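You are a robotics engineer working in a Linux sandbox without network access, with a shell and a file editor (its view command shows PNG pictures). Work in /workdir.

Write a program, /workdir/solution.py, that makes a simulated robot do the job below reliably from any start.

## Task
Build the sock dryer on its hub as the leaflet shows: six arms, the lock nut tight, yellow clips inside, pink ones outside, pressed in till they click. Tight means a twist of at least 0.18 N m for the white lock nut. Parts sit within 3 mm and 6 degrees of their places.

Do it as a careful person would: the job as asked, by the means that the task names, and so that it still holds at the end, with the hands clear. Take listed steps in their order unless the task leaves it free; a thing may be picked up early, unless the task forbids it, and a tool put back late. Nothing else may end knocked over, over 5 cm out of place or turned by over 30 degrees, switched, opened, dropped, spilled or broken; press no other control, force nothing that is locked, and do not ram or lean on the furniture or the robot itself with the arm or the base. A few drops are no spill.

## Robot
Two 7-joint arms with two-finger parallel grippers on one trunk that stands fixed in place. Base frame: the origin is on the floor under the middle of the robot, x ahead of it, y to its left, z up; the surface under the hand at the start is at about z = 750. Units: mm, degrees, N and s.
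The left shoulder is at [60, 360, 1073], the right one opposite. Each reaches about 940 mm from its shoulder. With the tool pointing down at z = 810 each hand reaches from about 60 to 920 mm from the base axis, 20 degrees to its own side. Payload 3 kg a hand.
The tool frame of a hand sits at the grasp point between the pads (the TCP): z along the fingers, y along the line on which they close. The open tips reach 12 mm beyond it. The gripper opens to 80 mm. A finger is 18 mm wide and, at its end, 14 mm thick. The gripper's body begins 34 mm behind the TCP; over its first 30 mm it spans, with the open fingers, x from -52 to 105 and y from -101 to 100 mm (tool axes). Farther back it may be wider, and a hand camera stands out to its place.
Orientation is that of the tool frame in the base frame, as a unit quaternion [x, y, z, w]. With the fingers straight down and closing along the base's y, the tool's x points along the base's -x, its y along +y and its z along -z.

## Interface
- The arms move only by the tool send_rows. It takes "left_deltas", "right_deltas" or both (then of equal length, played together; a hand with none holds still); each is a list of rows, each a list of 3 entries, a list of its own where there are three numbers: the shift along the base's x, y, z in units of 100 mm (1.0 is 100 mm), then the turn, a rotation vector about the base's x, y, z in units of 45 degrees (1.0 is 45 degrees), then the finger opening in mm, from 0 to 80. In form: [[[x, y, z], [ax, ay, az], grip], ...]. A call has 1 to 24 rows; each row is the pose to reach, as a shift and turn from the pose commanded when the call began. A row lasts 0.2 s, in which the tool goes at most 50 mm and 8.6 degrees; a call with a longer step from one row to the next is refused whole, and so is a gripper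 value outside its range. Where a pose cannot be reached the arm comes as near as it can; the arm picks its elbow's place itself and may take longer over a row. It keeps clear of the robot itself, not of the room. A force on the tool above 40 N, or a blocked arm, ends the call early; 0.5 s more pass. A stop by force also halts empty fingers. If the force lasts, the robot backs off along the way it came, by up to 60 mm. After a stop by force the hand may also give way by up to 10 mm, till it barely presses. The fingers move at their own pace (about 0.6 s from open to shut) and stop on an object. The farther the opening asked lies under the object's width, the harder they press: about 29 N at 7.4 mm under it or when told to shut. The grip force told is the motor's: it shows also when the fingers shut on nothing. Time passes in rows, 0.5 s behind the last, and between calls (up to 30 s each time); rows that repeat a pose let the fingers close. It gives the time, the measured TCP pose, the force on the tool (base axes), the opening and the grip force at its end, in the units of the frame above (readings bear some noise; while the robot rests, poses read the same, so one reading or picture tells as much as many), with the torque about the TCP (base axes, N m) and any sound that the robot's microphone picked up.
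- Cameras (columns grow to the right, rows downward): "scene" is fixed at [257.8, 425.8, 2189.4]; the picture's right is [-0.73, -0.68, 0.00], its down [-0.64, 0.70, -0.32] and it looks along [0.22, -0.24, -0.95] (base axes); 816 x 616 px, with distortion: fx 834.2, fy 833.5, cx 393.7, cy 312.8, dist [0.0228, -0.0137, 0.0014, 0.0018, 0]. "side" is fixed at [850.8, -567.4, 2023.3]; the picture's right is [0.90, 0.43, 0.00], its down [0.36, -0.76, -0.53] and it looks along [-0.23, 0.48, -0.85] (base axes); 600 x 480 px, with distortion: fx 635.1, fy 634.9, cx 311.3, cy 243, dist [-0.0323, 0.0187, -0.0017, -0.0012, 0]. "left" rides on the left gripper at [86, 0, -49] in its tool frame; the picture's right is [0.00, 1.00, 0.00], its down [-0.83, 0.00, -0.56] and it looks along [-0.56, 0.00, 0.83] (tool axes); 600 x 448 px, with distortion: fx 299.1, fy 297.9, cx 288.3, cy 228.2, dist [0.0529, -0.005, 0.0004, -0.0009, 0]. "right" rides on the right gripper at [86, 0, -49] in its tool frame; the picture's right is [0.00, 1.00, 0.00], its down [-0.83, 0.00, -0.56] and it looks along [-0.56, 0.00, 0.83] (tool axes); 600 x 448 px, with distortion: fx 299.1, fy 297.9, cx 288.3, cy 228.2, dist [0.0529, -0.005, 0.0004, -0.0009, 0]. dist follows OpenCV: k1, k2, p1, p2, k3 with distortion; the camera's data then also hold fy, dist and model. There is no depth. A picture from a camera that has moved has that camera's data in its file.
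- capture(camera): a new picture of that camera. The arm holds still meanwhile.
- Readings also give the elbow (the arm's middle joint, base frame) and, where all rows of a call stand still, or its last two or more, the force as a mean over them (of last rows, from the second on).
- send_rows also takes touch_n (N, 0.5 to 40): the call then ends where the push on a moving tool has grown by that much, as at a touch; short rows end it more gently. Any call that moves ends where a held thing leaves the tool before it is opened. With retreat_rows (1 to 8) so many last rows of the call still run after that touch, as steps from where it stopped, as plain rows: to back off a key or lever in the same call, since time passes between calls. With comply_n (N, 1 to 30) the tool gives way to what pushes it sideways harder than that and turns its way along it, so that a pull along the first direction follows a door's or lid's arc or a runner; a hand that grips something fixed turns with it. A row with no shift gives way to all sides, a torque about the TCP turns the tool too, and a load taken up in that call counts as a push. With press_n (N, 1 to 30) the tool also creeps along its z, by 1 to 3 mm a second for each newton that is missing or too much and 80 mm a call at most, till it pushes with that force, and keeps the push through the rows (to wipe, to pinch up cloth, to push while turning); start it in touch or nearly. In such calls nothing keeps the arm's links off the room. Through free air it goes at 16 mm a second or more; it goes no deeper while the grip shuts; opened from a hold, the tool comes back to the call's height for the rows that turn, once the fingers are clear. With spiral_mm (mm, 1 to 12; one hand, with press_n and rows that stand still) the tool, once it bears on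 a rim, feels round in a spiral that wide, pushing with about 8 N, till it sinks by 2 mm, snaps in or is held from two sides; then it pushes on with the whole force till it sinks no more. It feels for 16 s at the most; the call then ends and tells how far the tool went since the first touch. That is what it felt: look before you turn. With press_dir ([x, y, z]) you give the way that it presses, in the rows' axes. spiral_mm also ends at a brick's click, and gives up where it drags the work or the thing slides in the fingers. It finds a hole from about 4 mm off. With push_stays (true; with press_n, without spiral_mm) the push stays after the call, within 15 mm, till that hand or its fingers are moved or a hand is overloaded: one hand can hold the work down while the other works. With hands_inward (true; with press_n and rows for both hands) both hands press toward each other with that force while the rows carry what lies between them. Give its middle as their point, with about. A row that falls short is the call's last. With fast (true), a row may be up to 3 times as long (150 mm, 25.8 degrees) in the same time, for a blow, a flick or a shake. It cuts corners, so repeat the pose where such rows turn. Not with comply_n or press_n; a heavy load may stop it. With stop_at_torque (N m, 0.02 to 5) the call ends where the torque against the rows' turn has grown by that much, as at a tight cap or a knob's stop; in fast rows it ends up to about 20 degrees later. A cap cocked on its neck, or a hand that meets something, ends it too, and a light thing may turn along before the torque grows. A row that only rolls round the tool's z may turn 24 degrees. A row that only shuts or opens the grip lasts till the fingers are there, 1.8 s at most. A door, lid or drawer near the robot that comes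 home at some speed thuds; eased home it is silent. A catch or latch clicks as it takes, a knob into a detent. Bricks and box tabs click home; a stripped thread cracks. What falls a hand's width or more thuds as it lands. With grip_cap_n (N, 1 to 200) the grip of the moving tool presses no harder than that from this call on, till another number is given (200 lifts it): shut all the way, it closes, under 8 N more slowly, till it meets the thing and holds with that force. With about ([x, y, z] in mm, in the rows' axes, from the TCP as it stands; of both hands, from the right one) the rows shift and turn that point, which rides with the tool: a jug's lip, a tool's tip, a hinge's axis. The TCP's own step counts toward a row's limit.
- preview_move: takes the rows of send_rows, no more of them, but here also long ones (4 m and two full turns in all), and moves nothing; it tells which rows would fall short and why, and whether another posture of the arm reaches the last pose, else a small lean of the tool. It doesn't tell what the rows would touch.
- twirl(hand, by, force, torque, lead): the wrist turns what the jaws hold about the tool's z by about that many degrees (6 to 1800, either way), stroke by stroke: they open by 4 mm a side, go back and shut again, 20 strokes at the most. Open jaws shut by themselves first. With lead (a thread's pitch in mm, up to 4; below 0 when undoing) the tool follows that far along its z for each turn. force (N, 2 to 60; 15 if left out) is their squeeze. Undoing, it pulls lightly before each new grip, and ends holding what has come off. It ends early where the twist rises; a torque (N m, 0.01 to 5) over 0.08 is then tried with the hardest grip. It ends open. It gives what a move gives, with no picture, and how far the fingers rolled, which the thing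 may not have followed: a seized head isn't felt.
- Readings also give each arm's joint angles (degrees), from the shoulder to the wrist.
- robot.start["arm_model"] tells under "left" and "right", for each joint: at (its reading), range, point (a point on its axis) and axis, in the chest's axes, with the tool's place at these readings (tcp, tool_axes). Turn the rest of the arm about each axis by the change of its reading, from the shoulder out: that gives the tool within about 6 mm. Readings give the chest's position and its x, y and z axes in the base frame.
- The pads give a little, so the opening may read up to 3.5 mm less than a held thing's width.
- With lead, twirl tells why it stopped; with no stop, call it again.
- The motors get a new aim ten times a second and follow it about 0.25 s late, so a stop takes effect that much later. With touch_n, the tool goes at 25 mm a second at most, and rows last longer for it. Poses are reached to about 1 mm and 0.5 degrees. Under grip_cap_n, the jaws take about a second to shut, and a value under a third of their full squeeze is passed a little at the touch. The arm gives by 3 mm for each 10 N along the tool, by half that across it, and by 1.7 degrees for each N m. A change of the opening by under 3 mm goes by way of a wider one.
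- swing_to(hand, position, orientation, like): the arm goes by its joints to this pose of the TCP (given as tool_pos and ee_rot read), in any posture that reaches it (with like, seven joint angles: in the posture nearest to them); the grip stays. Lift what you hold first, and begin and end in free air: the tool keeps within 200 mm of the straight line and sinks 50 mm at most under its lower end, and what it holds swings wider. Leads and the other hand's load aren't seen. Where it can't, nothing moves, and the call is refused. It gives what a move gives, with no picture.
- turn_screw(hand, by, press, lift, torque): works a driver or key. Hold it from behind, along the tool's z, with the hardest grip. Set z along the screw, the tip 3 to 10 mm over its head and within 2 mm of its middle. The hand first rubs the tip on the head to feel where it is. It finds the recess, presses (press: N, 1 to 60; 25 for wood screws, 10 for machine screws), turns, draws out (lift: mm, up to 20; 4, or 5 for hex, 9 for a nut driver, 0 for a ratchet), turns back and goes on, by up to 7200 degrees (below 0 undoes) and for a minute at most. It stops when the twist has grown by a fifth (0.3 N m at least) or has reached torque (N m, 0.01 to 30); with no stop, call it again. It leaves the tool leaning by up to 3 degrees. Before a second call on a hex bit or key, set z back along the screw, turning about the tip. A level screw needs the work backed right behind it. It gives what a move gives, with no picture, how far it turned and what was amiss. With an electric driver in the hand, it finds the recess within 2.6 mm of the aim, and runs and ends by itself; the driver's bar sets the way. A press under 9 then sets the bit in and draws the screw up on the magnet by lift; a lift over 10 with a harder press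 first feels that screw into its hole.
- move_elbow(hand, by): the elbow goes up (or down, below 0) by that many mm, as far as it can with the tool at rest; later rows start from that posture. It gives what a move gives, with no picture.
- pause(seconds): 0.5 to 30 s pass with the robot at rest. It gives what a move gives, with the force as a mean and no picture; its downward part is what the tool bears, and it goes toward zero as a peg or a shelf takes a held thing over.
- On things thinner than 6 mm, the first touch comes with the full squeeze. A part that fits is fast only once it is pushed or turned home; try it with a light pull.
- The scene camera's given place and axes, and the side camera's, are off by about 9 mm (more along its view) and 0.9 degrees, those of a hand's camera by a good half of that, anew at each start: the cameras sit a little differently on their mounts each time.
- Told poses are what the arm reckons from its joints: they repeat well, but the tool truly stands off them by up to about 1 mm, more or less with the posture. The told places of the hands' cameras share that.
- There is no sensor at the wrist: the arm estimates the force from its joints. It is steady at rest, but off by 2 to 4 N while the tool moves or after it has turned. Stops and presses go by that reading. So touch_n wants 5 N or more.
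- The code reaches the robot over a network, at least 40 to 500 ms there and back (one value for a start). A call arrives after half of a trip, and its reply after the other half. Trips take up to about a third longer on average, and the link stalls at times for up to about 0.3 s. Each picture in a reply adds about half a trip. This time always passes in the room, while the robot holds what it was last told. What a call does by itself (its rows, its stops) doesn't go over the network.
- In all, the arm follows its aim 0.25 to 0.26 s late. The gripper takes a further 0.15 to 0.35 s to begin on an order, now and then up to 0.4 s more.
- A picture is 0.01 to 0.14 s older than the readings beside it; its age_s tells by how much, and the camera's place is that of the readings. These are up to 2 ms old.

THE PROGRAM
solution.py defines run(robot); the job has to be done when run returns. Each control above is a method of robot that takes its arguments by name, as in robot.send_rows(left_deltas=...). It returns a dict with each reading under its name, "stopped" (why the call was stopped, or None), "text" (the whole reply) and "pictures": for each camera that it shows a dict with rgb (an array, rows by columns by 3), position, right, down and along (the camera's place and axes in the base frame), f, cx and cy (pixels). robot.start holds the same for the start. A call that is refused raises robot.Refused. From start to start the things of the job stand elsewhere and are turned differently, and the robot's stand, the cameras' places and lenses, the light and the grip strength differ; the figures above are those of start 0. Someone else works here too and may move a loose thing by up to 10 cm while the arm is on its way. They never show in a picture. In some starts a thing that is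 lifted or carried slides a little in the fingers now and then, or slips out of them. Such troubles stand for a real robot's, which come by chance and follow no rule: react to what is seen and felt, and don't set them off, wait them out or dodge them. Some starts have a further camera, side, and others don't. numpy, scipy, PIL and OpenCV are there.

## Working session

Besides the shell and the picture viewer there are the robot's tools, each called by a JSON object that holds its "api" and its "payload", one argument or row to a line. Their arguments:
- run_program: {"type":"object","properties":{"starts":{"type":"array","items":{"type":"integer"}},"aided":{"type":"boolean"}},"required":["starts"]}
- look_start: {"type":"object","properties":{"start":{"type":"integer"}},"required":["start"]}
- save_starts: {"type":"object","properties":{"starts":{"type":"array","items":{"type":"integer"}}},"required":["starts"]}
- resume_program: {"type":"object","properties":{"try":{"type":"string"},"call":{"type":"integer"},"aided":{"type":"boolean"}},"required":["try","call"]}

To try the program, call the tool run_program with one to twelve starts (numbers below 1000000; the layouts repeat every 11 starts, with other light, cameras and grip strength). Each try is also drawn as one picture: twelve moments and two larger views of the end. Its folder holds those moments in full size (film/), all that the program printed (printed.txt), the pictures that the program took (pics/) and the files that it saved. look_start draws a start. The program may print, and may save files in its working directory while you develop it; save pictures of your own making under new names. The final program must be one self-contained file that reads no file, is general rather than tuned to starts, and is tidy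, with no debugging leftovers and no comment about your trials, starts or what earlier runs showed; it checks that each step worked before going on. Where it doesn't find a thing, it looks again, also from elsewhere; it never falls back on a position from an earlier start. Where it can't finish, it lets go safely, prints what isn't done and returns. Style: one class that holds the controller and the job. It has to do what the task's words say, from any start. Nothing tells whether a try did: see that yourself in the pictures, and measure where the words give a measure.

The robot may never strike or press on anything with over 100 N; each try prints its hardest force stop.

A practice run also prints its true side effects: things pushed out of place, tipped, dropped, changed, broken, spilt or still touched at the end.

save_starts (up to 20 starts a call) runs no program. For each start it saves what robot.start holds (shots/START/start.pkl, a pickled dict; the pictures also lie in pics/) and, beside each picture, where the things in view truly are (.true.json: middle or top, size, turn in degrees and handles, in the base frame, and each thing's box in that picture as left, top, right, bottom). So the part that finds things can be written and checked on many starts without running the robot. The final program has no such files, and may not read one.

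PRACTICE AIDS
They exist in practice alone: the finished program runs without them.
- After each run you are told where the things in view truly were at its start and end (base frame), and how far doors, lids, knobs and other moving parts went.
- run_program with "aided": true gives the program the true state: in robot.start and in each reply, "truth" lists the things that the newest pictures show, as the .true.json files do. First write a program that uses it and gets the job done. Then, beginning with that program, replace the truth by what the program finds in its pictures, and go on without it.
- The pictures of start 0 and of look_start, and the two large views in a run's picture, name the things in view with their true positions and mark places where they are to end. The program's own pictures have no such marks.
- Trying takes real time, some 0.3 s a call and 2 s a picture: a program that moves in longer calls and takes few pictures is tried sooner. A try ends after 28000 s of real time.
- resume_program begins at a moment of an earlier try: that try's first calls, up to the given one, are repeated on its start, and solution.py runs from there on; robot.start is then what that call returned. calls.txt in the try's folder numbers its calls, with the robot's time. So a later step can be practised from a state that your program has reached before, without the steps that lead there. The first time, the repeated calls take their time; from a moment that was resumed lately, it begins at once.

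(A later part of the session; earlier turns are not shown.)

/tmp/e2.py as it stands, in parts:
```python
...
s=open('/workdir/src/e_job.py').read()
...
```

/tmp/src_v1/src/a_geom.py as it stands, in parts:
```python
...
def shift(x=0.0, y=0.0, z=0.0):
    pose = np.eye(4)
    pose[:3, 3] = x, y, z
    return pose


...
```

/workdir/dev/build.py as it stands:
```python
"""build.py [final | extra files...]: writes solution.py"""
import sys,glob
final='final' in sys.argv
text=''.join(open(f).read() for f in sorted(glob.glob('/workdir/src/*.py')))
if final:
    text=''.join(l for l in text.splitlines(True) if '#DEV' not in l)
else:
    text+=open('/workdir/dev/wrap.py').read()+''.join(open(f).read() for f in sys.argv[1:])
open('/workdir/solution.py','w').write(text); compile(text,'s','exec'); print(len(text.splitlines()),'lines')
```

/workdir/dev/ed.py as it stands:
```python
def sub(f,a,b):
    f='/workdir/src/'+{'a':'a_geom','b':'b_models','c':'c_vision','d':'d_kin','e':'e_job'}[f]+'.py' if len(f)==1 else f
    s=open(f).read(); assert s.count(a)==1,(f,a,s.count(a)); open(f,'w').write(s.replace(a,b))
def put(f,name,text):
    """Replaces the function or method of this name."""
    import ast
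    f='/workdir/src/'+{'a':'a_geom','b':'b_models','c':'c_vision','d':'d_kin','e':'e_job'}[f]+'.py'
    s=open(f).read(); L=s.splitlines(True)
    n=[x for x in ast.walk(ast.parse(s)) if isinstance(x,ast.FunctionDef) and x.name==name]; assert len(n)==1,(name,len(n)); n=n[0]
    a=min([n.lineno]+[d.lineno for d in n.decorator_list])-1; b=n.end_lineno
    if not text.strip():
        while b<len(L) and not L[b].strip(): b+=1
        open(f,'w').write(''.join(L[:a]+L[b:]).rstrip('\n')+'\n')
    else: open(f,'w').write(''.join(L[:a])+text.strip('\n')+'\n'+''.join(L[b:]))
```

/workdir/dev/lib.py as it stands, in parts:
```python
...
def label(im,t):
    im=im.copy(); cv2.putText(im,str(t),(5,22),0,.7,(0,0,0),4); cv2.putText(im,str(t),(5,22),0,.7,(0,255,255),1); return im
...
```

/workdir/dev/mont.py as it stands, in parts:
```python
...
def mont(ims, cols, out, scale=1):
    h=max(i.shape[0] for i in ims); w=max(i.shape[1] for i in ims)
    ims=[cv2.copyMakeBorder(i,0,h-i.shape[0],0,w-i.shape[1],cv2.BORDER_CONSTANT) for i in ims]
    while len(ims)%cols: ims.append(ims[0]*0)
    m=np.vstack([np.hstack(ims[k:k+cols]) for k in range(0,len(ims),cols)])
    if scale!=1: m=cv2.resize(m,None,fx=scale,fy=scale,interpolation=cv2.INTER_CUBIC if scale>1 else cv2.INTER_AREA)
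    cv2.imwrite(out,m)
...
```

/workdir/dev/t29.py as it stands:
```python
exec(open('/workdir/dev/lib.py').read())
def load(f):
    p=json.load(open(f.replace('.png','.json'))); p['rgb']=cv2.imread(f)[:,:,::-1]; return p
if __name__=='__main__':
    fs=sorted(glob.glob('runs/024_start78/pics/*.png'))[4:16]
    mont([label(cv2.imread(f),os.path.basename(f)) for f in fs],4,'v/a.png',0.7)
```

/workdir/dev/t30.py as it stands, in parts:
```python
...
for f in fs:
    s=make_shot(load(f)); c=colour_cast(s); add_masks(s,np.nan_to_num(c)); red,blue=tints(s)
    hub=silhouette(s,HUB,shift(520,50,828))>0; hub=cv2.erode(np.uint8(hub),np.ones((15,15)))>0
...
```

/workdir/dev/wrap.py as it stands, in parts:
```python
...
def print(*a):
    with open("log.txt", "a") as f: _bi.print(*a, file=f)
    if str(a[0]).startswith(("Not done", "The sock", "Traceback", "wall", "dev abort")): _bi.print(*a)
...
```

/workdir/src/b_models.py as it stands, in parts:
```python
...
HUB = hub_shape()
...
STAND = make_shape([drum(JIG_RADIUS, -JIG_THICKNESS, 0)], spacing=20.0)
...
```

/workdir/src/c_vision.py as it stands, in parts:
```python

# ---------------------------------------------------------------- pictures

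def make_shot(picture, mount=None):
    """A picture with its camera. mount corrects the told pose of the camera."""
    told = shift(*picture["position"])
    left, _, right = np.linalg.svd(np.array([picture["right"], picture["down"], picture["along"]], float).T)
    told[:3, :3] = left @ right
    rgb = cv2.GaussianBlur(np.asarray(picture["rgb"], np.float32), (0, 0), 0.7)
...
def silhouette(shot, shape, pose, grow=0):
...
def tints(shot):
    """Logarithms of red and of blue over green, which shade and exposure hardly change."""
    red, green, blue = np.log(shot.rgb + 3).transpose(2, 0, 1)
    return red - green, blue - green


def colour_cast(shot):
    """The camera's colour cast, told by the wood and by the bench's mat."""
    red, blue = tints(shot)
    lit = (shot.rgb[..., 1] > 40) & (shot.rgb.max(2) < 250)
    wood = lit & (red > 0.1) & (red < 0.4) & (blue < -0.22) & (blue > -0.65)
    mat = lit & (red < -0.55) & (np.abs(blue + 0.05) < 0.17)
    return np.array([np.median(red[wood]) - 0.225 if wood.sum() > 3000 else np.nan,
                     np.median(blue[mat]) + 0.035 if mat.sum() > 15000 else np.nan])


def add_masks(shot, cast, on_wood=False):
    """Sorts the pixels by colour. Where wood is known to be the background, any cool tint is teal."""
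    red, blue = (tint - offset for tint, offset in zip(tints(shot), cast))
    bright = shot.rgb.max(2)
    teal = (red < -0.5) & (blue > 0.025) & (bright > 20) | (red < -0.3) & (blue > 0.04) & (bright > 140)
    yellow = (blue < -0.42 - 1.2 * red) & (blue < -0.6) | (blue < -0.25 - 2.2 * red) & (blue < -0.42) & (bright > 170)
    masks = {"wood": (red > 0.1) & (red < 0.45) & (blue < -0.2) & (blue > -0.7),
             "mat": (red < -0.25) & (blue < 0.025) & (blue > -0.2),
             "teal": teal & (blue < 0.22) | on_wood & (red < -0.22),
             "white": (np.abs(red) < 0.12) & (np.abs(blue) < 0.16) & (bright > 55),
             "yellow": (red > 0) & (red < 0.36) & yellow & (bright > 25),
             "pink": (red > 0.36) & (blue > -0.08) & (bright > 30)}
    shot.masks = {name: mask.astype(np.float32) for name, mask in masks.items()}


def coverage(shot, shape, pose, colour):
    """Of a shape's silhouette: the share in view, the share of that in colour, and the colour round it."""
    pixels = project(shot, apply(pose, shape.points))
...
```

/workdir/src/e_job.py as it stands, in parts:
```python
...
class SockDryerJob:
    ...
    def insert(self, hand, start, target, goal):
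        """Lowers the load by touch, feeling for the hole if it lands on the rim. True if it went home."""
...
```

```bash
cd /workdir; cat > dev/t31.py <<'E'
exec(open('/workdir/dev/t29.py').read().split("if __name__")[0])
HUBS={0:(670,100),1:(520,50),2:(670,-50),3:(670,-100),4:(670,50),5:(620,-100),6:(570,-50),7:(420,50),8:(720,-100),9:(620,-50),10:(670,-50)}
def folders():
    F={int(os.path.basename(d)):(d,False) for d in glob.glob('shots/*')}
    for d in sorted(glob.glob('runs/0[1-9]*_start*')):
        if os.path.exists(d+'/pics/000_scene.png') and d[5:8] not in ('014','017','018','020','021','023'): F[int(d.split('start')[1])]=(d,True)
    return dict(sorted(F.items()))
def measure(n,f):
    p=load(f); s=make_shot(p); red,blue=tints(s); J=shift(*HUBS[n%11],828)
    wood=(cv2.erode(silhouette(s,STAND,J),np.ones((21,21)))>0)&~(silhouette(s,HUB,J,8)>0)
    if wood.sum()<500: return None
    wood&=blue<np.percentile(blue[wood],20)+0.13
    mat=(red<-0.5)&(s.rgb[...,1]>25)
    g=p['rgb'][...,1].astype(np.float32); hp=g-cv2.medianBlur(g,5)
    m=cv2.erode(np.uint8(mat),np.ones((9,9)))>0
    gr=np.hypot(cv2.Sobel(g,-1,1,0),cv2.Sobel(g,-1,0,1))/8; rng=cv2.dilate(g,np.ones((7,7)))-cv2.erode(g,np.ones((7,7)))
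    e=(rng>np.percentile(rng,95))&(gr>=cv2.dilate(gr,np.ones((3,3)))*0.9)
    return [np.median(red[wood]),np.median(blue[wood]),np.median(s.rgb[...,1][wood]),np.median(red[mat]),np.median(blue[mat]),np.median(s.rgb[...,1][mat]),hp[m].std(),np.median((gr/np.maximum(rng,1))[e]),(p['rgb'].max(2)>=254).mean()]
if __name__=='__main__':
    rows=[]
    for n,(d,ran) in folders().items():
        for k,c in enumerate(('left','right','scene','side')):
            f=f'{d}/pics/000_{c}.png'
            if os.path.exists(f) and (m:=measure(n,f)): rows.append([n,k,ran]+m)
    A=np.array(rows); np.save('dev/cams.npy',A)
    names='woodR woodB woodG matR matB matG noise sharp sat'.split()
    for t,sel in (('hand all',A[:,1]<2),('hand ran',(A[:,1]<2)&(A[:,2]>0)&(A[:,0]!=78)),('fixed',A[:,1]>=2)):
        print(t,sel.sum())
        for i,nm in enumerate(names): print('  ',nm,np.nanpercentile(A[sel,3+i],[0,1,5,50,95,99,100]))
    H=A[A[:,1]<2]
    for i,nm in enumerate(names):
        o=np.argsort(H[:,3+i]); print(nm,'low',[(int(r[0]),'LR'[int(r[1])],round(float(r[3+i]),2)) for r in H[o[:5]]],'high',[(int(r[0]),'LR'[int(r[1])],round(float(r[3+i]),2)) for r in H[o[-5:]]])
E
time python3 dev/t31.py
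```

```text
hand all 434
   woodR [-0.01  0.12  0.16  0.23  0.28  0.31  0.32]
   woodB [-0.54 -0.51 -0.49 -0.41 -0.34 -0.3  -0.27]
   woodG [ 94.64 100.64 107.71 135.49 164.2  181.9  242.5 ]
   matR [-1.04 -0.89 -0.85 -0.76 -0.68 -0.65 -0.63]
   matB [-0.17 -0.14 -0.12 -0.06  0.01  0.03  0.06]
   matG [ 52.86  56.02  61.17  77.33  95.48 104.91 148.46]
   noise [0.72 0.79 0.97 2.28 3.84 4.51 5.28]
   sharp [0.29 0.3  0.32 0.38 0.42 0.44 0.45]
   sat [0.   0.   0.   0.   0.03 0.11 0.32]
hand ran 146
   woodR [0.12 0.15 0.16 0.22 0.28 0.3  0.31]
   woodB [-0.53 -0.51 -0.49 -0.41 -0.33 -0.31 -0.27]
   woodG [100.46 103.08 109.   134.11 165.91 177.45 181.21]
   matR [-0.89 -0.88 -0.86 -0.76 -0.68 -0.65 -0.64]
   matB [-0.17 -0.14 -0.12 -0.06  0.02  0.03  0.03]
   matG [ 54.68  58.18  64.42  77.36  95.41 103.25 104.51]
   noise [0.78 0.8  0.94 2.27 3.91 4.37 4.52]
   sharp [0.29 0.3  0.32 0.39 0.42 0.43 0.44]
   sat [0.   0.   0.   0.   0.03 0.05 0.1 ]
fixed 438
   woodR [-0.02  0.02  0.16  0.22  0.28  0.31  0.34]
   woodB [-0.51 -0.5  -0.47 -0.4  -0.29 -0.01  0.01]
   woodG [ 74.36 100.38 109.18 132.58 164.43 194.7  214.99]
   matR [-0.97 -0.9  -0.86 -0.78 -0.7  -0.66 -0.65]
   matB [-0.19 -0.13 -0.11 -0.06  0.01  0.03  0.06]
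   matG [ 37.07  54.96  61.36  75.42  91.05 105.04 114.51]
   noise [1.43 1.96 2.39 3.38 4.93 5.49 6.46]
   sharp [0.37 0.38 0.39 0.42 0.44 0.44 0.45]
   sat [0.   0.   0.   0.01 0.06 0.08 0.11]
woodR low [(78, 'L', -0.01), (22, 'L', 0.05), (1053, 'L', 0.07), (1080, 'L', 0.11), (75, 'R', 0.12)] high [(1055, 'L', 0.31), (47, 'L', 0.31), (1043, 'L', 0.32), (1066, 'R', 0.32), (1101, 'L', 0.32)]
woodB low [(1126, 'R', -0.54), (72, 'R', -0.53), (54, 'R', -0.52), (1032, 'R', -0.52), (1104, 'R', -0.51)] high [(1001, 'L', -0.3), (73, 'L', -0.3), (1057, 'R', -0.29), (78, 'L', -0.27), (29, 'L', -0.27)]
woodG low [(1029, 'R', 94.64), (8, 'R', 97.82), (1065, 'R', 98.97), (1030, 'R', 99.03), (26, 'L', 100.46)] high [(1002, 'L', 182.05), (1108, 'L', 182.82), (1054, 'R', 187.34), (1053, 'L', 236.13), (22, 'L', 242.5)]
matR low [(78, 'L', -1.04), (1080, 'L', -0.93), (1003, 'L', -0.9), (1113, 'L', -0.9), (1056, 'L', -0.89)] high [(56, 'R', -0.65), (1011, 'R', -0.65), (1077, 'R', -0.64), (72, 'R', -0.64), (1117, 'R', -0.63)]
matB low [(1126, 'R', -0.17), (72, 'R', -0.17), (54, 'R', -0.15), (1032, 'R', -0.15), (1138, 'R', -0.14)] high [(1080, 'L', 0.04), (1001, 'R', 0.04), (78, 'L', 0.04), (1001, 'L', 0.06), (1057, 'R', 0.06)]
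matG low [(1029, 'R', 52.86), (1121, 'R', 54.59), (53, 'R', 54.68), (8, 'R', 55.22), (1104, 'R', 55.82)] high [(1034, 'L', 104.92), (1108, 'L', 106.61), (1054, 'R', 107.99), (1053, 'L', 132.89), (22, 'L', 148.46)]
noise low [(1085, 'R', 0.72), (1035, 'R', 0.73), (5, 'R', 0.78), (1046, 'R', 0.79), (9, 'R', 0.79)] high [(5, 'L', 4.52), (1004, 'L', 4.52), (1125, 'L', 4.54), (1053, 'L', 5.06), (1054, 'L', 5.28)]
sharp low [(74, 'L', 0.29), (7, 'R', 0.29), (9, 'L', 0.3), (1073, 'R', 0.3), (1122, 'R', 0.3)] high [(1009, 'L', 0.44), (1030, 'L', 0.44), (1008, 'L', 0.44), (45, 'L', 0.44), (1107, 'L', 0.45)]
sat low [(1048, 'R', 0.0), (1037, 'R', 0.0), (1044, 'R', 0.0), (1044, 'L', 0.0), (1043, 'R', 0.0)] high [(1108, 'L', 0.11), (1054, 'R', 0.13), (1002, 'L', 0.16), (1053, 'L', 0.29), (22, 'L', 0.32)]
real	0m39.511s
user	0m34.962s
sys	0m3.918s
```

```bash
cd /workdir; python3 - <<'E'
exec(open('/workdir/dev/t31.py').read().split("if __name__=='__main__':\n    rows")[0])
F=folders()
L=[(78,'left'),(22,'left'),(1053,'left'),(1080,'left'),(1002,'left'),(1054,'right')]
mont([label(cv2.imread(f'{F[n][0]}/pics/000_{c}.png'),f'{n} {c}') for n,c in L],3,'v/a.png',0.9)
A=np.load('dev/cams.npy')
for n,c in L: print(A[A[:,0]==n])
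E
```

```text
[[ 78.     0.     1.    -0.01  -0.27 181.61  -1.04   0.04 100.62   3.34   0.38   0.09]
 [ 78.     1.     1.     0.17  -0.43 114.53  -0.81  -0.07  63.71   1.33   0.41   0.  ]
 [ 78.     2.     1.     0.14  -0.3  182.5   -0.81  -0.06 100.25   4.67   0.42   0.07]
 [ 78.     3.     1.     0.22  -0.46 157.06  -0.73  -0.1   93.14   5.21   0.42   0.01]]
[[ 22.     0.     0.     0.05  -0.38 242.5   -0.72  -0.04 148.46   4.37   0.43   0.32]
 [ 22.     1.     0.     0.18  -0.35 130.32  -0.75   0.01  70.75   1.44   0.32   0.  ]
 [ 22.     2.     0.     0.17  -0.34 116.98  -0.9    0.    66.57   2.94   0.42   0.  ]
 [ 22.     3.     0.     0.22  -0.38 121.92  -0.77  -0.01  78.35   3.44   0.42   0.  ]]
[[1053.      0.      0.      0.07   -0.41  236.13   -0.72   -0.06  132.89    5.06    0.43    0.29]
 [1053.      1.      0.      0.25   -0.45  115.71   -0.77   -0.07   64.83    2.77    0.38    0.  ]
 [1053.      2.      0.      0.23   -0.38  130.4    -0.8    -0.04   74.29    2.18    0.4     0.  ]
 [1053.      3.      0.      0.24   -0.42  122.04   -0.81   -0.05   67.23    3.45    0.41    0.  ]]
[[1080.      0.      0.      0.11   -0.3   151.28   -0.93    0.04   80.51    2.86    0.33    0.  ]
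 [1080.      1.      0.      0.22   -0.41  145.58   -0.7    -0.04   81.83    2.07    0.4     0.  ]
 [1080.      2.      0.      0.23   -0.39  141.24   -0.76   -0.08   78.97    4.24    0.43    0.05]
 [1080.      3.      0.      0.18   -0.38  135.6    -0.81   -0.01   78.97    4.74    0.42    0.02]]
[[1002.      0.      0.      0.21   -0.38  182.05   -0.77   -0.06  104.89    2.34    0.4     0.16]
 [1002.      1.      0.      0.2    -0.35  145.16   -0.71    0.02   80.55    1.48    0.4     0.  ]
 [1002.      2.      0.      0.16   -0.35  128.87   -0.86   -0.03   70.84    3.38    0.44    0.04]
 [1002.      3.      0.      0.25   -0.44  154.6    -0.72   -0.08   86.22    4.23    0.4     0.04]]
[[1054.      0.      0.      0.2    -0.38  150.6    -0.79   -0.02   95.95    5.28    0.41    0.  ]
 [1054.      1.      0.      0.22   -0.39  187.34   -0.66   -0.03  107.99    2.3     0.43    0.13]
 [1054.      2.      0.      0.24   -0.4   122.62   -0.81   -0.05   75.97    3.85    0.44    0.05]
 [1054.      3.      0.      0.25   -0.42  149.04   -0.75   -0.06   89.76    3.76    0.39    0.  ]]
```

View /workdir/v/a.png

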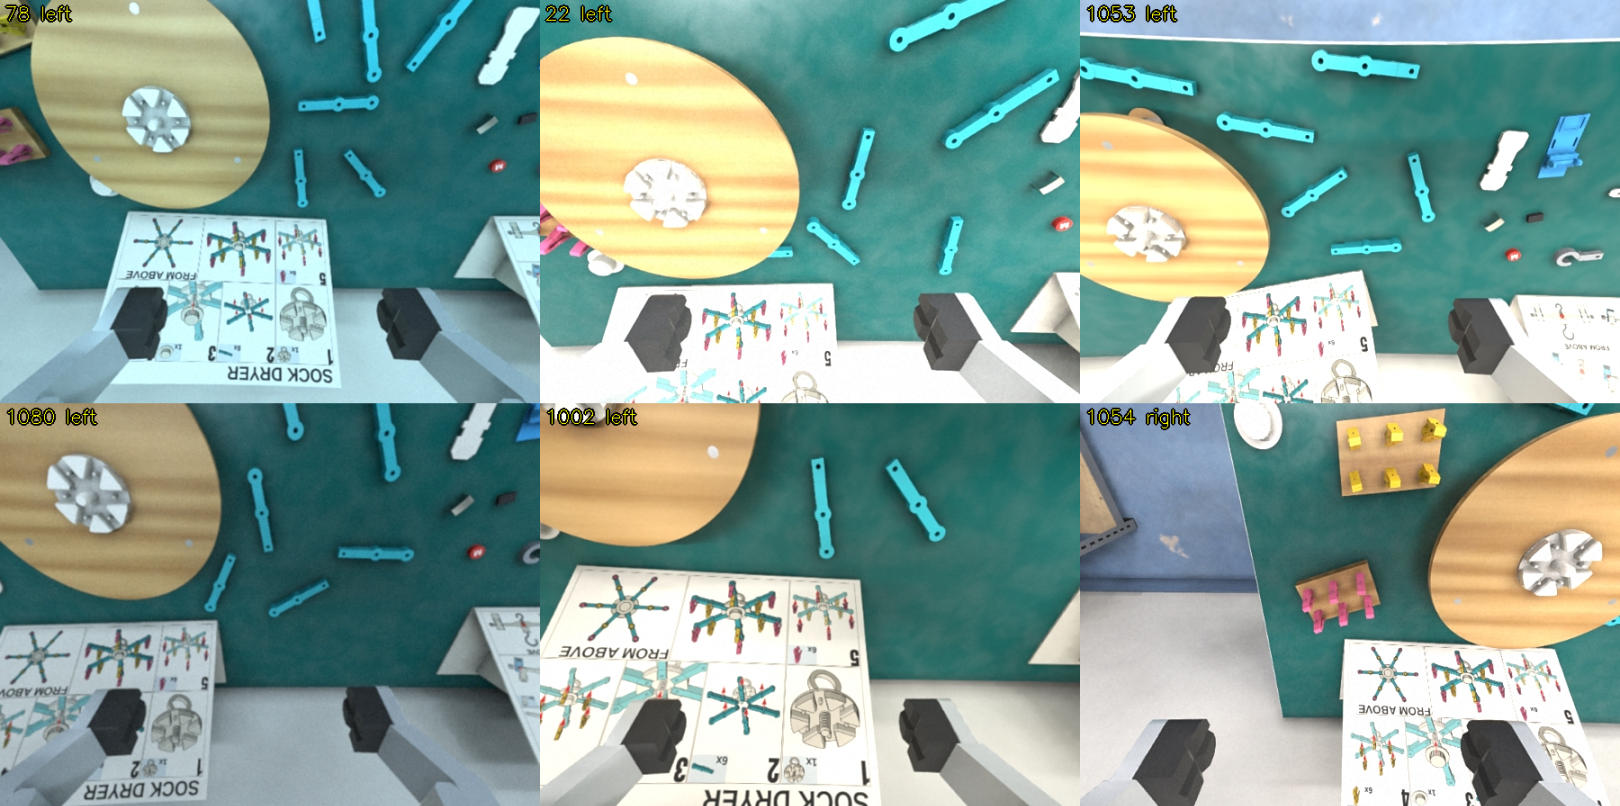

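```bash
cd /workdir; python3 - <<'E'
import sys; sys.path.insert(0,'dev')
from ed import *
put('c','colour_cast','''
def colour_cast(shot):
    """The camera's colour cast: roughly the one that brings out wood, mat and white, finely by the first two."""
    lit = (shot.rgb[..., 1] > 30) & (shot.rgb.max(2) < CLIPPED)
    seen, steps = np.stack(tints(shot), -1)[lit][::40], np.arange(-0.39, 0.4, 0.03)
    casts = np.array(list(product(steps, steps)))
    counts = cKDTree(seen).query_ball_point(casts[:, None] + [WOOD_TINT, MAT_TINT, WHITE_TINT], 0.06, return_length=True)
    rough = casts[np.argmax(np.log(counts + 20).sum(1) - 8 * (casts ** 2).sum(1))]
    red, blue = (seen - rough).T
    wood = (red > 0.1) & (red < 0.4) & (blue < -0.22) & (blue > -0.65)
    mat = (red < -0.55) & (np.abs(blue + 0.05) < 0.17)
    return rough + [np.median(red[wood]) - WOOD_TINT[0] if wood.sum() > 75 else np.nan,
                    np.median(blue[mat]) - MAT_TINT[1] if mat.sum() > 375 else np.nan]
''')
sub('c','''# ---------------------------------------------------------------- pictures

''','''# ---------------------------------------------------------------- pictures

WOOD_TINT, MAT_TINT, WHITE_TINT = (0.225, -0.39), (-0.76, -0.035), (0.02, -0.035)
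CLIPPED = 247  # a colour channel this bright may be cut off


''')
E
cat > dev/t32.py <<'E'
exec(open('/workdir/dev/t31.py').read().split("if __name__=='__main__':\n    rows")[0])
A=np.load('dev/cams.npy'); F=folders(); E=[]
for r in A:
    c=('left','right','scene','side')[int(r[1])]; s=make_shot(load(f'{F[int(r[0])][0]}/pics/000_{c}.png'))
    t=time.time(); k=colour_cast(s); t=time.time()-t; e=k-[r[3]-.225,r[7]+.035]; E.append(e)
    if not np.all(np.abs(e)<0.04): print(int(r[0]),c,k,e)
print(np.nanpercentile(E,[1,10,50,90,99],axis=0).T,t)
E
python3 dev/t32.py | tail -40
```

```text
22 left [nan -0.] [nan -0.]
32 side [-0.05 -0.02] [0.19 0.  ]
66 scene [-0.   -0.08] [ 0.2 -0. ]
68 side [ 0.01 -0.03] [0.21 0.  ]
74 side [-0.02 -0.02] [0.17 0.  ]
1014 scene [-0.02 -0.01] [ 0.2 -0. ]
1039 scene [ 0.05 -0.06] [0.22 0.  ]
1040 scene [-0.02 -0.01] [0.17 0.  ]
1041 scene [ 0.05 -0.02] [ 0.17 -0.  ]
1053 left [  nan -0.02] [nan -0.]
1065 scene [ 0. -0.] [0.21 0.  ]
1077 side [-0.   -0.04] [0.17 0.  ]
1084 scene [-0.05 -0.06] [ 0.17 -0.  ]
1098 side [ 0.   -0.03] [-0.04 -0.  ]
1109 side [ 0.06 -0.04] [ 0.24 -0.  ]
1119 side [-0.08  0.01] [0.15 0.  ]
[[-0.02 -0.01 -0.    0.    0.17]
 [-0.   -0.   -0.    0.    0.  ]] 0.022358179092407227
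```

```bash
cd /workdir; python3 - <<'E'
import sys; sys.path.insert(0,'dev')
from ed import *
sub('c','if wood.sum() > 75 else np.nan','if wood.sum() > 75 else 0.0')
E
cat > dev/t33.py <<'E'
exec(open('/workdir/dev/t31.py').read().split("if __name__=='__main__':\n    rows")[0])
COL=dict(wood=(40,80,140),mat=(40,80,0),teal=(255,255,0),white=(255,255,255),yellow=(0,255,255),pink=(200,0,255))
def paint(s):
    im=np.zeros(s.rgb.shape,np.uint8)
    for k,c in COL.items(): im[s.masks[k]>0]=c
    return im
if __name__=='__main__':
    ims=[]
    for f in sys.argv[1:]:
        s=make_shot(load(f)); c=colour_cast(s); print(c); add_masks(s,np.nan_to_num(c)); ims+=[label(cv2.imread(f),f[-30:]),paint(s)]
    mont(ims,4,'v/a.png',0.7)
E
python3 dev/t33.py shots/22/pics/000_left.png shots/1053/pics/000_left.png runs/024_start78/pics/033_left.png runs/024_start78/pics/027_left.png
```

```text
[ 0. -0.]
[ 0.   -0.02]
[-0.23  0.08]
[-0.24  0.08]
```

View /workdir/v/a.png

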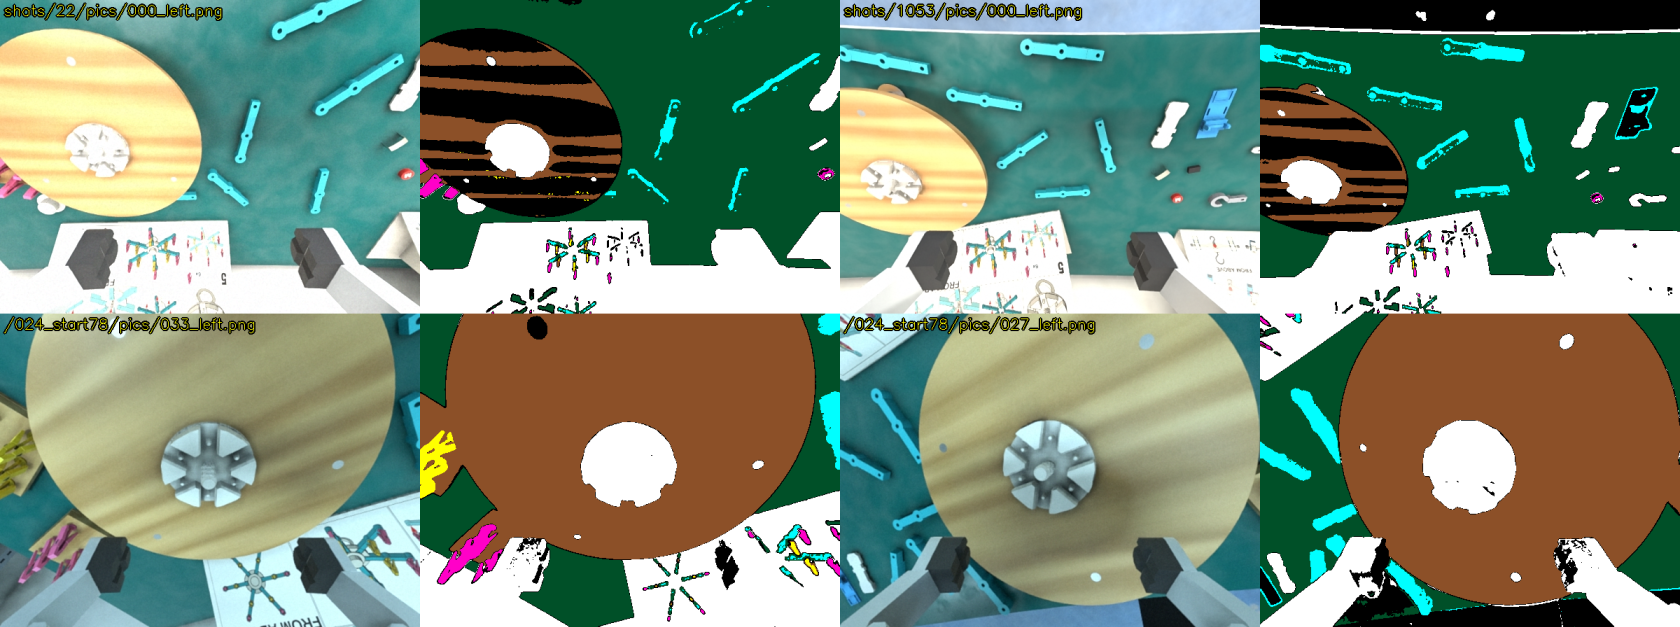

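```bash
cd /workdir; python3 - <<'E'
import sys; sys.path.insert(0,'dev')
from ed import *
put('c','add_masks','''
def add_masks(shot, cast, on_wood=False):
    """Sorts the pixels by colour. Where wood is known to be the background, any cool tint is teal.

    Where a channel is clipped its tint tells little, and the other channels decide."""
    red, blue = (tint - offset for tint, offset in zip(tints(shot), cast))
    bright, (full_red, full_green, full_blue) = shot.rgb.max(2), (shot.rgb > CLIPPED).transpose(2, 0, 1)
    teal = (red < -0.5) & (blue > 0.025) & (bright > 20) | (red < -0.3) & ((blue > 0.04) & (bright > 140) | full_blue)
    yellow = (blue < -0.42 - 1.2 * red) & (blue < -0.6) | (blue < -0.25 - 2.2 * red) & (blue < -0.42) & (bright > 170)
    masks = {"wood": ((red > 0.1) | full_red) & (red < 0.45) & (blue < -0.2) & (blue > -0.7),
             "mat": (red < -0.25) & (blue < 0.025) & (blue > -0.2),
             "teal": teal & (blue < 0.22) | on_wood & (red < -0.22),
             "white": (np.abs(red) < 0.12) & (np.abs(blue) < 0.16) & (bright > 55) | full_green & full_blue & (red > -0.12),
             "yellow": np.where(full_red, blue < -0.5, red > 0) & (red < 0.36) & yellow & (bright > 25),
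             "pink": (red > 0.36) & (blue > -0.08) & (bright > 30) | full_red & ~full_green & (blue > 0.1)}
    shot.masks = {name: mask.astype(np.float32) for name, mask in masks.items()}
''')
E
python3 dev/t33.py shots/22/pics/000_left.png shots/1053/pics/000_left.png runs/024_start78/pics/035_left.png shots/1054/pics/000_right.png; python3 dev/build.py
```

```text
[ 0. -0.]
[ 0.   -0.02]
[-0.24  0.08]
[0.01 0.  ]
2109 lines
```

View /workdir/v/a.png

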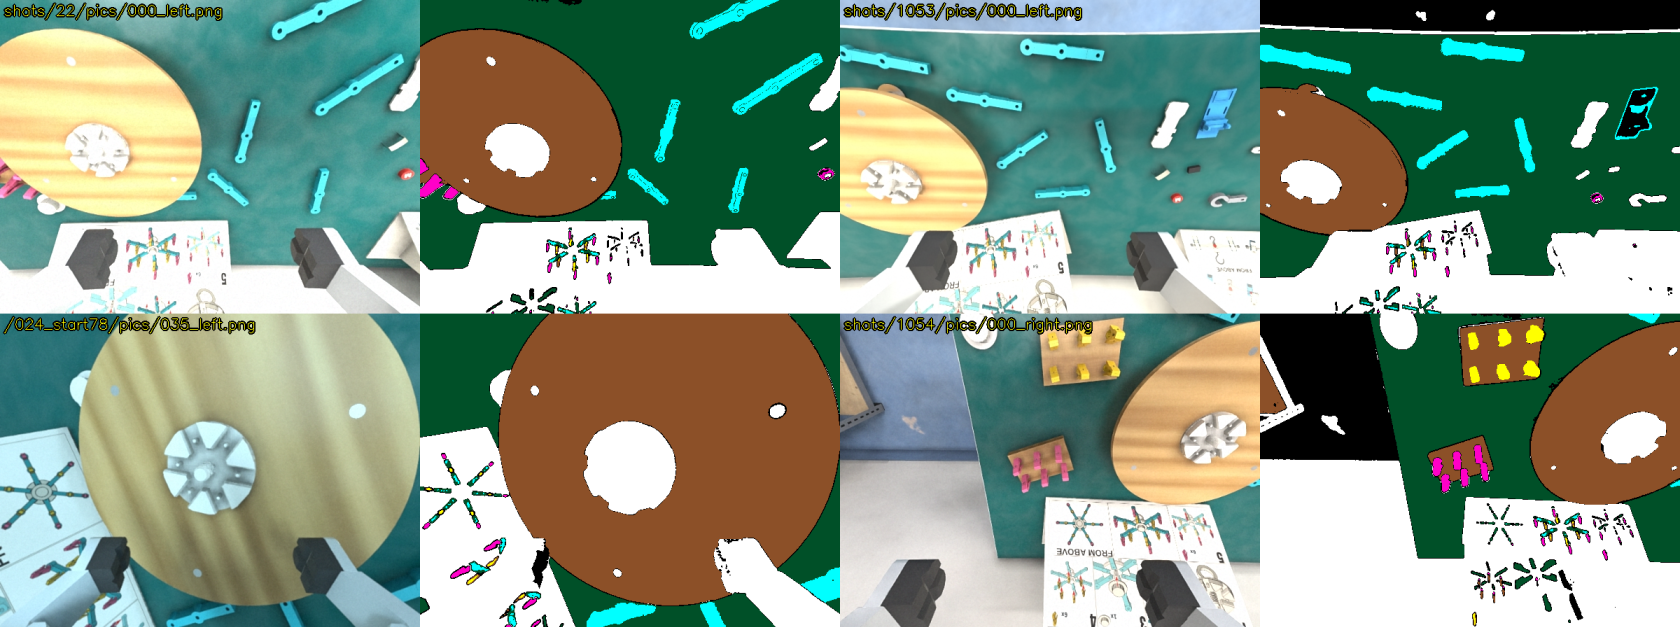

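{"api": "run_program", "payload": {
  "starts": [22,1053,78,1080,1054,1029]
}}

```text
start 22: the program ran to its end; ended at 872 s after 313 calls; force stops 0; side effects: none; picture: runs/032_start22/film.png
truly, at the start (base frame, mm): teal dryer arm middle [839.0, 180.0, 758.0], turned -88.0 degrees; teal dryer arm middle [680.0, 341.0, 758.0], turned -8.0 degrees; teal dryer arm middle [598.0, 502.0, 758.0], turned -49.0 degrees; teal dryer arm middle [816.0, 316.0, 758.0], turned -136.0 degrees; teal dryer arm middle [499.0, 416.0, 758.0], turned -69.0 degrees; teal dryer arm middle [829.0, 517.0, 758.0], turned 6.0 degrees; yellow swivel clip middle [546.0, -173.0, 788.0], turned -22.0 degrees; yellow swivel clip middle [540.0, -218.0, 788.0], turned -11.0 degrees; yellow swivel clip middle [535.0, -262.0, 788.0], turned 0.0 degrees; yellow swivel clip middle [591.0, -179.0, 788.0], turned -19.0 degrees; yellow swivel clip middle [586.0, -223.0, 788.0], turned -8.0 degrees; yellow swivel clip middle [580.0, -268.0, 788.0], turned 3.0 degrees; pink swivel clip middle [733.0, -62.0, 788.0], turned -21.0 degrees; pink swivel clip middle [729.0, -107.0, 788.0], turned -10.0 degrees; pink swivel clip middle [724.0, -151.0, 788.0], turned 1.0 degrees; pink swivel clip middle [779.0, -67.0, 788.0], turned -18.0 degrees
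truly, at the end (base frame, mm): teal dryer arm middle [670.0, 183.0, 836.0], turned 90.0 degrees; teal dryer arm middle [743.0, 57.0, 836.0], turned -31.0 degrees; teal dryer arm middle [670.0, 15.0, 836.0], turned -90.0 degrees; teal dryer arm middle [597.0, 142.0, 836.0], turned 150.0 degrees; teal dryer arm middle [597.0, 58.0, 836.0], turned -151.0 degrees; teal dryer arm middle [743.0, 141.0, 836.0], turned 29.0 degrees; yellow swivel clip middle [743.0, 57.0, 867.0], turned -32.0 degrees; yellow swivel clip middle [670.0, 184.0, 867.0], turned 90.0 degrees; yellow swivel clip middle [597.0, 58.0, 867.0], turned 29.0 degrees; yellow swivel clip middle [597.0, 142.0, 867.0], turned -30.0 degrees; yellow swivel clip middle [744.0, 142.0, 867.0], turned 29.0 degrees; yellow swivel clip middle [670.0, 14.0, 867.0], turned 89.0 degrees; pink swivel clip middle [551.0, 168.0, 867.0], turned -30.0 degrees; pink swivel clip middle [670.0, 236.0, 867.0], turned -90.0 degrees; pink swivel clip middle [789.0, 167.0, 867.0], turned 30.0 degrees; pink swivel clip middle [788.0, 30.0, 867.0], turned -30.0 degrees
The sock dryer is built.
wall 1359 cpu 67

start 1053: the program ran to its end; ended at 837 s after 314 calls; force stops 0; side effects: none; picture: runs/032_start1053/film.png
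truly, at the start (base frame, mm): teal dryer arm middle [517.0, 188.0, 758.0], turned -95.0 degrees; teal dryer arm middle [594.0, 60.0, 758.0], turned -99.0 degrees; teal dryer arm middle [537.0, -84.0, 758.0], turned -99.0 degrees; teal dryer arm middle [697.0, 117.0, 758.0], turned -52.0 degrees; teal dryer arm middle [688.0, 286.0, 758.0], turned 22.0 degrees; teal dryer arm middle [812.0, 208.0, 758.0], turned 96.0 degrees; yellow swivel clip middle [557.0, -357.0, 788.0], turned 20.0 degrees; yellow swivel clip middle [582.0, -394.0, 788.0], turned 31.0 degrees; yellow swivel clip middle [608.0, -431.0, 788.0], turned 42.0 degrees; yellow swivel clip middle [595.0, -331.0, 788.0], turned 23.0 degrees; yellow swivel clip middle [620.0, -368.0, 788.0], turned 34.0 degrees; yellow swivel clip middle [646.0, -405.0, 788.0], turned 45.0 degrees; pink swivel clip middle [762.0, -308.0, 788.0], turned 0.0 degrees; pink swivel clip middle [774.0, -352.0, 788.0], turned 11.0 degrees; pink swivel clip middle [785.0, -395.0, 788.0], turned 22.0 degrees; pink swivel clip middle [807.0, -297.0, 788.0], turned 3.0 degrees
truly, at the end (base frame, mm): teal dryer arm middle [720.0, -184.0, 836.0], turned -91.0 degrees; teal dryer arm middle [794.0, -142.0, 836.0], turned -30.0 degrees; teal dryer arm middle [793.0, -57.0, 836.0], turned 31.0 degrees; teal dryer arm middle [648.0, -143.0, 836.0], turned -149.0 degrees; teal dryer arm middle [648.0, -58.0, 836.0], turned 151.0 degrees; teal dryer arm middle [720.0, -16.0, 836.0], turned 91.0 degrees; yellow swivel clip middle [794.0, -143.0, 867.0], turned -31.0 degrees; yellow swivel clip middle [647.0, -58.0, 867.0], turned -29.0 degrees; yellow swivel clip middle [794.0, -56.0, 867.0], turned 30.0 degrees; yellow swivel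 clip middle [647.0, -143.0, 867.0], turned 30.0 degrees; yellow swivel clip middle [720.0, -185.0, 867.0], turned 89.0 degrees; yellow swivel clip middle [720.0, -15.0, 867.0], turned 91.0 degrees; pink swivel clip middle [601.0, -33.0, 867.0], turned -29.0 degrees; pink swivel clip middle [839.0, -169.0, 867.0], turned 150.0 degrees; pink swivel clip middle [719.0, 37.0, 867.0], turned 90.0 degrees; pink swivel clip middle [602.0, -170.0, 867.0], turned 30.0 degrees
The sock dryer is built.
wall 1387 cpu 77

start 78: the program ran to its end; ended at 961 s after 313 calls; force stops 2, the hardest at 42 N; side effects: none; picture: runs/032_start78/film.png
truly, at the start (base frame, mm): teal dryer arm middle [369.0, 258.0, 758.0], turned -160.0 degrees; teal dryer arm middle [422.0, 348.0, 758.0], turned 20.0 degrees; teal dryer arm middle [411.0, 448.0, 758.0], turned 150.0 degrees; teal dryer arm middle [515.0, 320.0, 758.0], turned 92.0 degrees; teal dryer arm middle [655.0, 272.0, 758.0], turned 9.0 degrees; teal dryer arm middle [643.0, 393.0, 758.0], turned 43.0 degrees; yellow swivel clip middle [373.0, -143.0, 788.0], turned 2.0 degrees; yellow swivel clip middle [387.0, -186.0, 788.0], turned 13.0 degrees; yellow swivel clip middle [400.0, -229.0, 788.0], turned 24.0 degrees; yellow swivel clip middle [417.0, -129.0, 788.0], turned 5.0 degrees; yellow swivel clip middle [431.0, -172.0, 788.0], turned 16.0 degrees; yellow swivel clip middle [444.0, -215.0, 788.0], turned 27.0 degrees; pink swivel clip middle [549.0, -216.0, 788.0], turned -3.0 degrees; pink swivel clip middle [558.0, -260.0, 788.0], turned 8.0 degrees; pink swivel clip middle [567.0, -304.0, 788.0], turned 19.0 degrees; pink swivel clip middle [594.0, -207.0, 788.0], turned 0.0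 degrees
truly, at the end (base frame, mm): teal dryer arm middle [447.0, 8.0, 836.0], turned -150.0 degrees; teal dryer arm middle [594.0, 10.0, 836.0], turned -28.0 degrees; teal dryer arm middle [446.0, 92.0, 836.0], turned 150.0 degrees; teal dryer arm middle [519.0, 135.0, 836.0], turned 91.0 degrees; teal dryer arm middle [520.0, -34.0, 836.0], turned -90.0 degrees; teal dryer arm middle [592.0, 93.0, 836.0], turned 30.0 degrees; yellow swivel clip middle [445.0, 92.0, 867.0], turned -29.0 degrees; yellow swivel clip middle [593.0, 93.0, 867.0], turned 30.0 degrees; yellow swivel clip middle [520.0, -35.0, 867.0], turned 90.0 degrees; yellow swivel clip middle [594.0, 10.0, 867.0], turned -28.0 degrees; yellow swivel clip middle [446.0, 8.0, 867.0], turned 30.0 degrees; yellow swivel clip middle [519.0, 135.0, 867.0], turned 91.0 degrees; pink swivel clip middle [401.0, -18.0, 867.0], turned 30.0 degrees; pink swivel clip middle [400.0, 118.0, 867.0], turned 150.0 degrees; pink swivel clip middle [520.0, -87.0, 867.0], turned 90.0 degrees; pink swivel clip middle [594.0, -207.0, 788.0], turned -1.0 degrees
dev abort at 17 mounted
wall 1610 cpu 104

start 1080: the program ran to its end; ended at 888 s after 287 calls; force stops 0; side effects: none; picture: runs/032_start1080/film.png
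truly, at the start (base frame, mm): teal dryer arm middle [553.0, 189.0, 758.0], turned 20.0 degrees; teal dryer arm middle [709.0, 163.0, 758.0], turned -169.0 degrees; teal dryer arm middle [607.0, 328.0, 758.0], turned 25.0 degrees; teal dryer arm middle [838.0, 85.0, 758.0], turned -25.0 degrees; teal dryer arm middle [870.0, 232.0, 758.0], turned -56.0 degrees; teal dryer arm middle [778.0, 358.0, 758.0], turned 88.0 degrees; yellow swivel clip middle [523.0, -291.0, 788.0], turned -1.0 degrees; yellow swivel clip middle [533.0, -334.0, 788.0], turned 10.0 degrees; yellow swivel clip middle [544.0, -378.0, 788.0], turned 21.0 degrees; yellow swivel clip middle [567.0, -280.0, 788.0], turned 2.0 degrees; yellow swivel clip middle [578.0, -323.0, 788.0], turned 13.0 degrees; yellow swivel clip middle [589.0, -367.0, 788.0], turned 24.0 degrees; pink swivel clip middle [678.0, -270.0, 788.0], turned -24.0 degrees; pink swivel clip middle [672.0, -314.0, 788.0], turned -13.0 degrees; pink swivel clip middle [665.0, -359.0, 788.0], turned -2.0 degrees; pink swivel clip middle [724.0, -277.0, 788.0], turned -21.0 degrees
truly, at the end (base frame, mm): teal dryer arm middle [597.0, -7.0, 836.0], turned 149.0 degrees; teal dryer arm middle [596.0, -92.0, 836.0], turned -150.0 degrees; teal dryer arm middle [743.0, -8.0, 836.0], turned 30.0 degrees; teal dryer arm middle [743.0, -92.0, 836.0], turned -29.0 degrees; teal dryer arm middle [670.0, -134.0, 836.0], turned -89.0 degrees; teal dryer arm middle [670.0, 34.0, 836.0], turned 91.0 degrees; yellow swivel clip middle [596.0, -7.0, 867.0], turned -31.0 degrees; yellow swivel clip middle [744.0, -7.0, 867.0], turned 30.0 degrees; yellow swivel clip middle [670.0, 35.0, 867.0], turned 90.0 degrees; yellow swivel clip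 middle [744.0, -92.0, 867.0], turned -30.0 degrees; yellow swivel clip middle [596.0, -92.0, 867.0], turned 30.0 degrees; yellow swivel clip middle [670.0, -135.0, 867.0], turned 91.0 degrees; pink swivel clip middle [671.0, -187.0, 867.0], turned 90.0 degrees; pink swivel clip middle [552.0, 20.0, 867.0], turned -32.0 degrees; pink swivel clip middle [550.0, -118.0, 867.0], turned 30.0 degrees; pink swivel clip middle [788.0, 19.0, 867.0], turned 31.0 degrees
The sock dryer is built.
wall 1347 cpu 71

start 1054: the program ran to its end; ended at 785 s after 270 calls; force stops 0; side effects: none; picture: runs/032_start1054/film.png
truly, at the start (base frame, mm): teal dryer arm middle [588.0, 174.0, 758.0], turned -105.0 degrees; teal dryer arm middle [439.0, -106.0, 758.0], turned -106.0 degrees; teal dryer arm middle [478.0, 201.0, 758.0], turned -126.0 degrees; teal dryer arm middle [819.0, 361.0, 758.0], turned -121.0 degrees; teal dryer arm middle [764.0, 155.0, 758.0], turned -86.0 degrees; teal dryer arm middle [567.0, 345.0, 758.0], turned 158.0 degrees; yellow swivel clip middle [474.0, -228.0, 788.0], turned -10.0 degrees; yellow swivel clip middle [478.0, -273.0, 788.0], turned 1.0 degrees; yellow swivel clip middle [482.0, -318.0, 788.0], turned 12.0 degrees; yellow swivel clip middle [520.0, -224.0, 788.0], turned -7.0 degrees; yellow swivel clip middle [524.0, -269.0, 788.0], turned 4.0 degrees; yellow swivel clip middle [528.0, -313.0, 788.0], turned 15.0 degrees; pink swivel clip middle [674.0, -300.0, 788.0], turned 5.0 degrees; pink swivel clip middle [689.0, -343.0, 788.0], turned 16.0 degrees; pink swivel clip middle [704.0, -385.0, 788.0], turned 27.0 degrees; pink swivel clip middle [717.0, -285.0, 788.0], turned 8.0 degrees
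truly, at the end (base frame, mm): teal dryer arm middle [694.0, -92.0, 836.0], turned -30.0 degrees; teal dryer arm middle [693.0, -8.0, 836.0], turned 30.0 degrees; teal dryer arm middle [548.0, -7.0, 836.0], turned 150.0 degrees; teal dryer arm middle [547.0, -92.0, 836.0], turned -150.0 degrees; teal dryer arm middle [620.0, -134.0, 836.0], turned -89.0 degrees; teal dryer arm middle [621.0, 34.0, 836.0], turned 89.0 degrees; yellow swivel clip middle [694.0, -92.0, 867.0], turned -30.0 degrees; yellow swivel clip middle [694.0, -7.0, 867.0], turned 30.0 degrees; yellow swivel clip middle [620.0, -135.0, 867.0], turned 91.0 degrees; yellow swivel clip middle [547.0, -7.0, 867.0], turned -30.0 degrees; yellow swivel clip middle [546.0, -92.0, 867.0], turned 31.0 degrees; yellow swivel clip middle [621.0, 35.0, 867.0], turned 90.0 degrees; pink swivel clip middle [502.0, -119.0, 867.0], turned 30.0 degrees; pink swivel clip middle [739.0, 19.0, 867.0], turned -150.0 degrees; pink swivel clip middle [621.0, -187.0, 867.0], turned 90.0 degrees; pink swivel clip middle [502.0, 19.0, 867.0], turned -30.0 degrees
The sock dryer is built.
wall 1250 cpu 66

start 1029: the program ran to its end; ended at 782 s after 302 calls; force stops 0; side effects: none; picture: runs/032_start1029/film.png
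truly, at the start (base frame, mm): teal dryer arm middle [583.0, 310.0, 758.0], turned -20.0 degrees; teal dryer arm middle [425.0, 388.0, 758.0], turned 175.0 degrees; teal dryer arm middle [722.0, 124.0, 758.0], turned 36.0 degrees; teal dryer arm middle [483.0, 153.0, 758.0], turned -67.0 degrees; teal dryer arm middle [728.0, 239.0, 758.0], turned 25.0 degrees; teal dryer arm middle [392.0, 152.0, 758.0], turned 111.0 degrees; yellow swivel clip middle [416.0, -311.0, 788.0], turned -26.0 degrees; yellow swivel clip middle [408.0, -355.0, 788.0], turned -15.0 degrees; yellow swivel clip middle [399.0, -399.0, 788.0], turned -4.0 degrees; yellow swivel clip middle [461.0, -320.0, 788.0], turned -23.0 degrees; yellow swivel clip middle [453.0, -364.0, 788.0], turned -12.0 degrees; yellow swivel clip middle [444.0, -408.0, 788.0], turned -1.0 degrees; pink swivel clip middle [638.0, -314.0, 788.0], turned 0.0 degrees; pink swivel clip middle [650.0, -357.0, 788.0], turned 11.0 degrees; pink swivel clip middle [662.0, -401.0, 788.0], turned 22.0 degrees; pink swivel clip middle [683.0, -302.0, 788.0], turned 3.0 degrees
truly, at the end (base frame, mm): teal dryer arm middle [571.0, -134.0, 836.0], turned -90.0 degrees; teal dryer arm middle [497.0, -9.0, 836.0], turned 151.0 degrees; teal dryer arm middle [643.0, -7.0, 836.0], turned 30.0 degrees; teal dryer arm middle [498.0, -93.0, 836.0], turned -150.0 degrees; teal dryer arm middle [643.0, -91.0, 836.0], turned -29.0 degrees; teal dryer arm middle [569.0, 34.0, 836.0], turned 91.0 degrees; yellow swivel clip middle [644.0, -92.0, 867.0], turned -29.0 degrees; yellow swivel clip middle [643.0, -7.0, 867.0], turned 30.0 degrees; yellow swivel clip middle [569.0, 35.0, 867.0], turned 90.0 degrees; yellow swivel clip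 middle [496.0, -8.0, 867.0], turned -30.0 degrees; yellow swivel clip middle [497.0, -93.0, 867.0], turned 30.0 degrees; yellow swivel clip middle [571.0, -135.0, 867.0], turned 90.0 degrees; pink swivel clip middle [451.0, 17.0, 867.0], turned -30.0 degrees; pink swivel clip middle [688.0, 20.0, 867.0], turned 30.0 degrees; pink swivel clip middle [689.0, -117.0, 867.0], turned 151.0 degrees; pink swivel clip middle [452.0, -119.0, 867.0], turned 30.0 degrees
The sock dryer is built.
wall 1296 cpu 62
```

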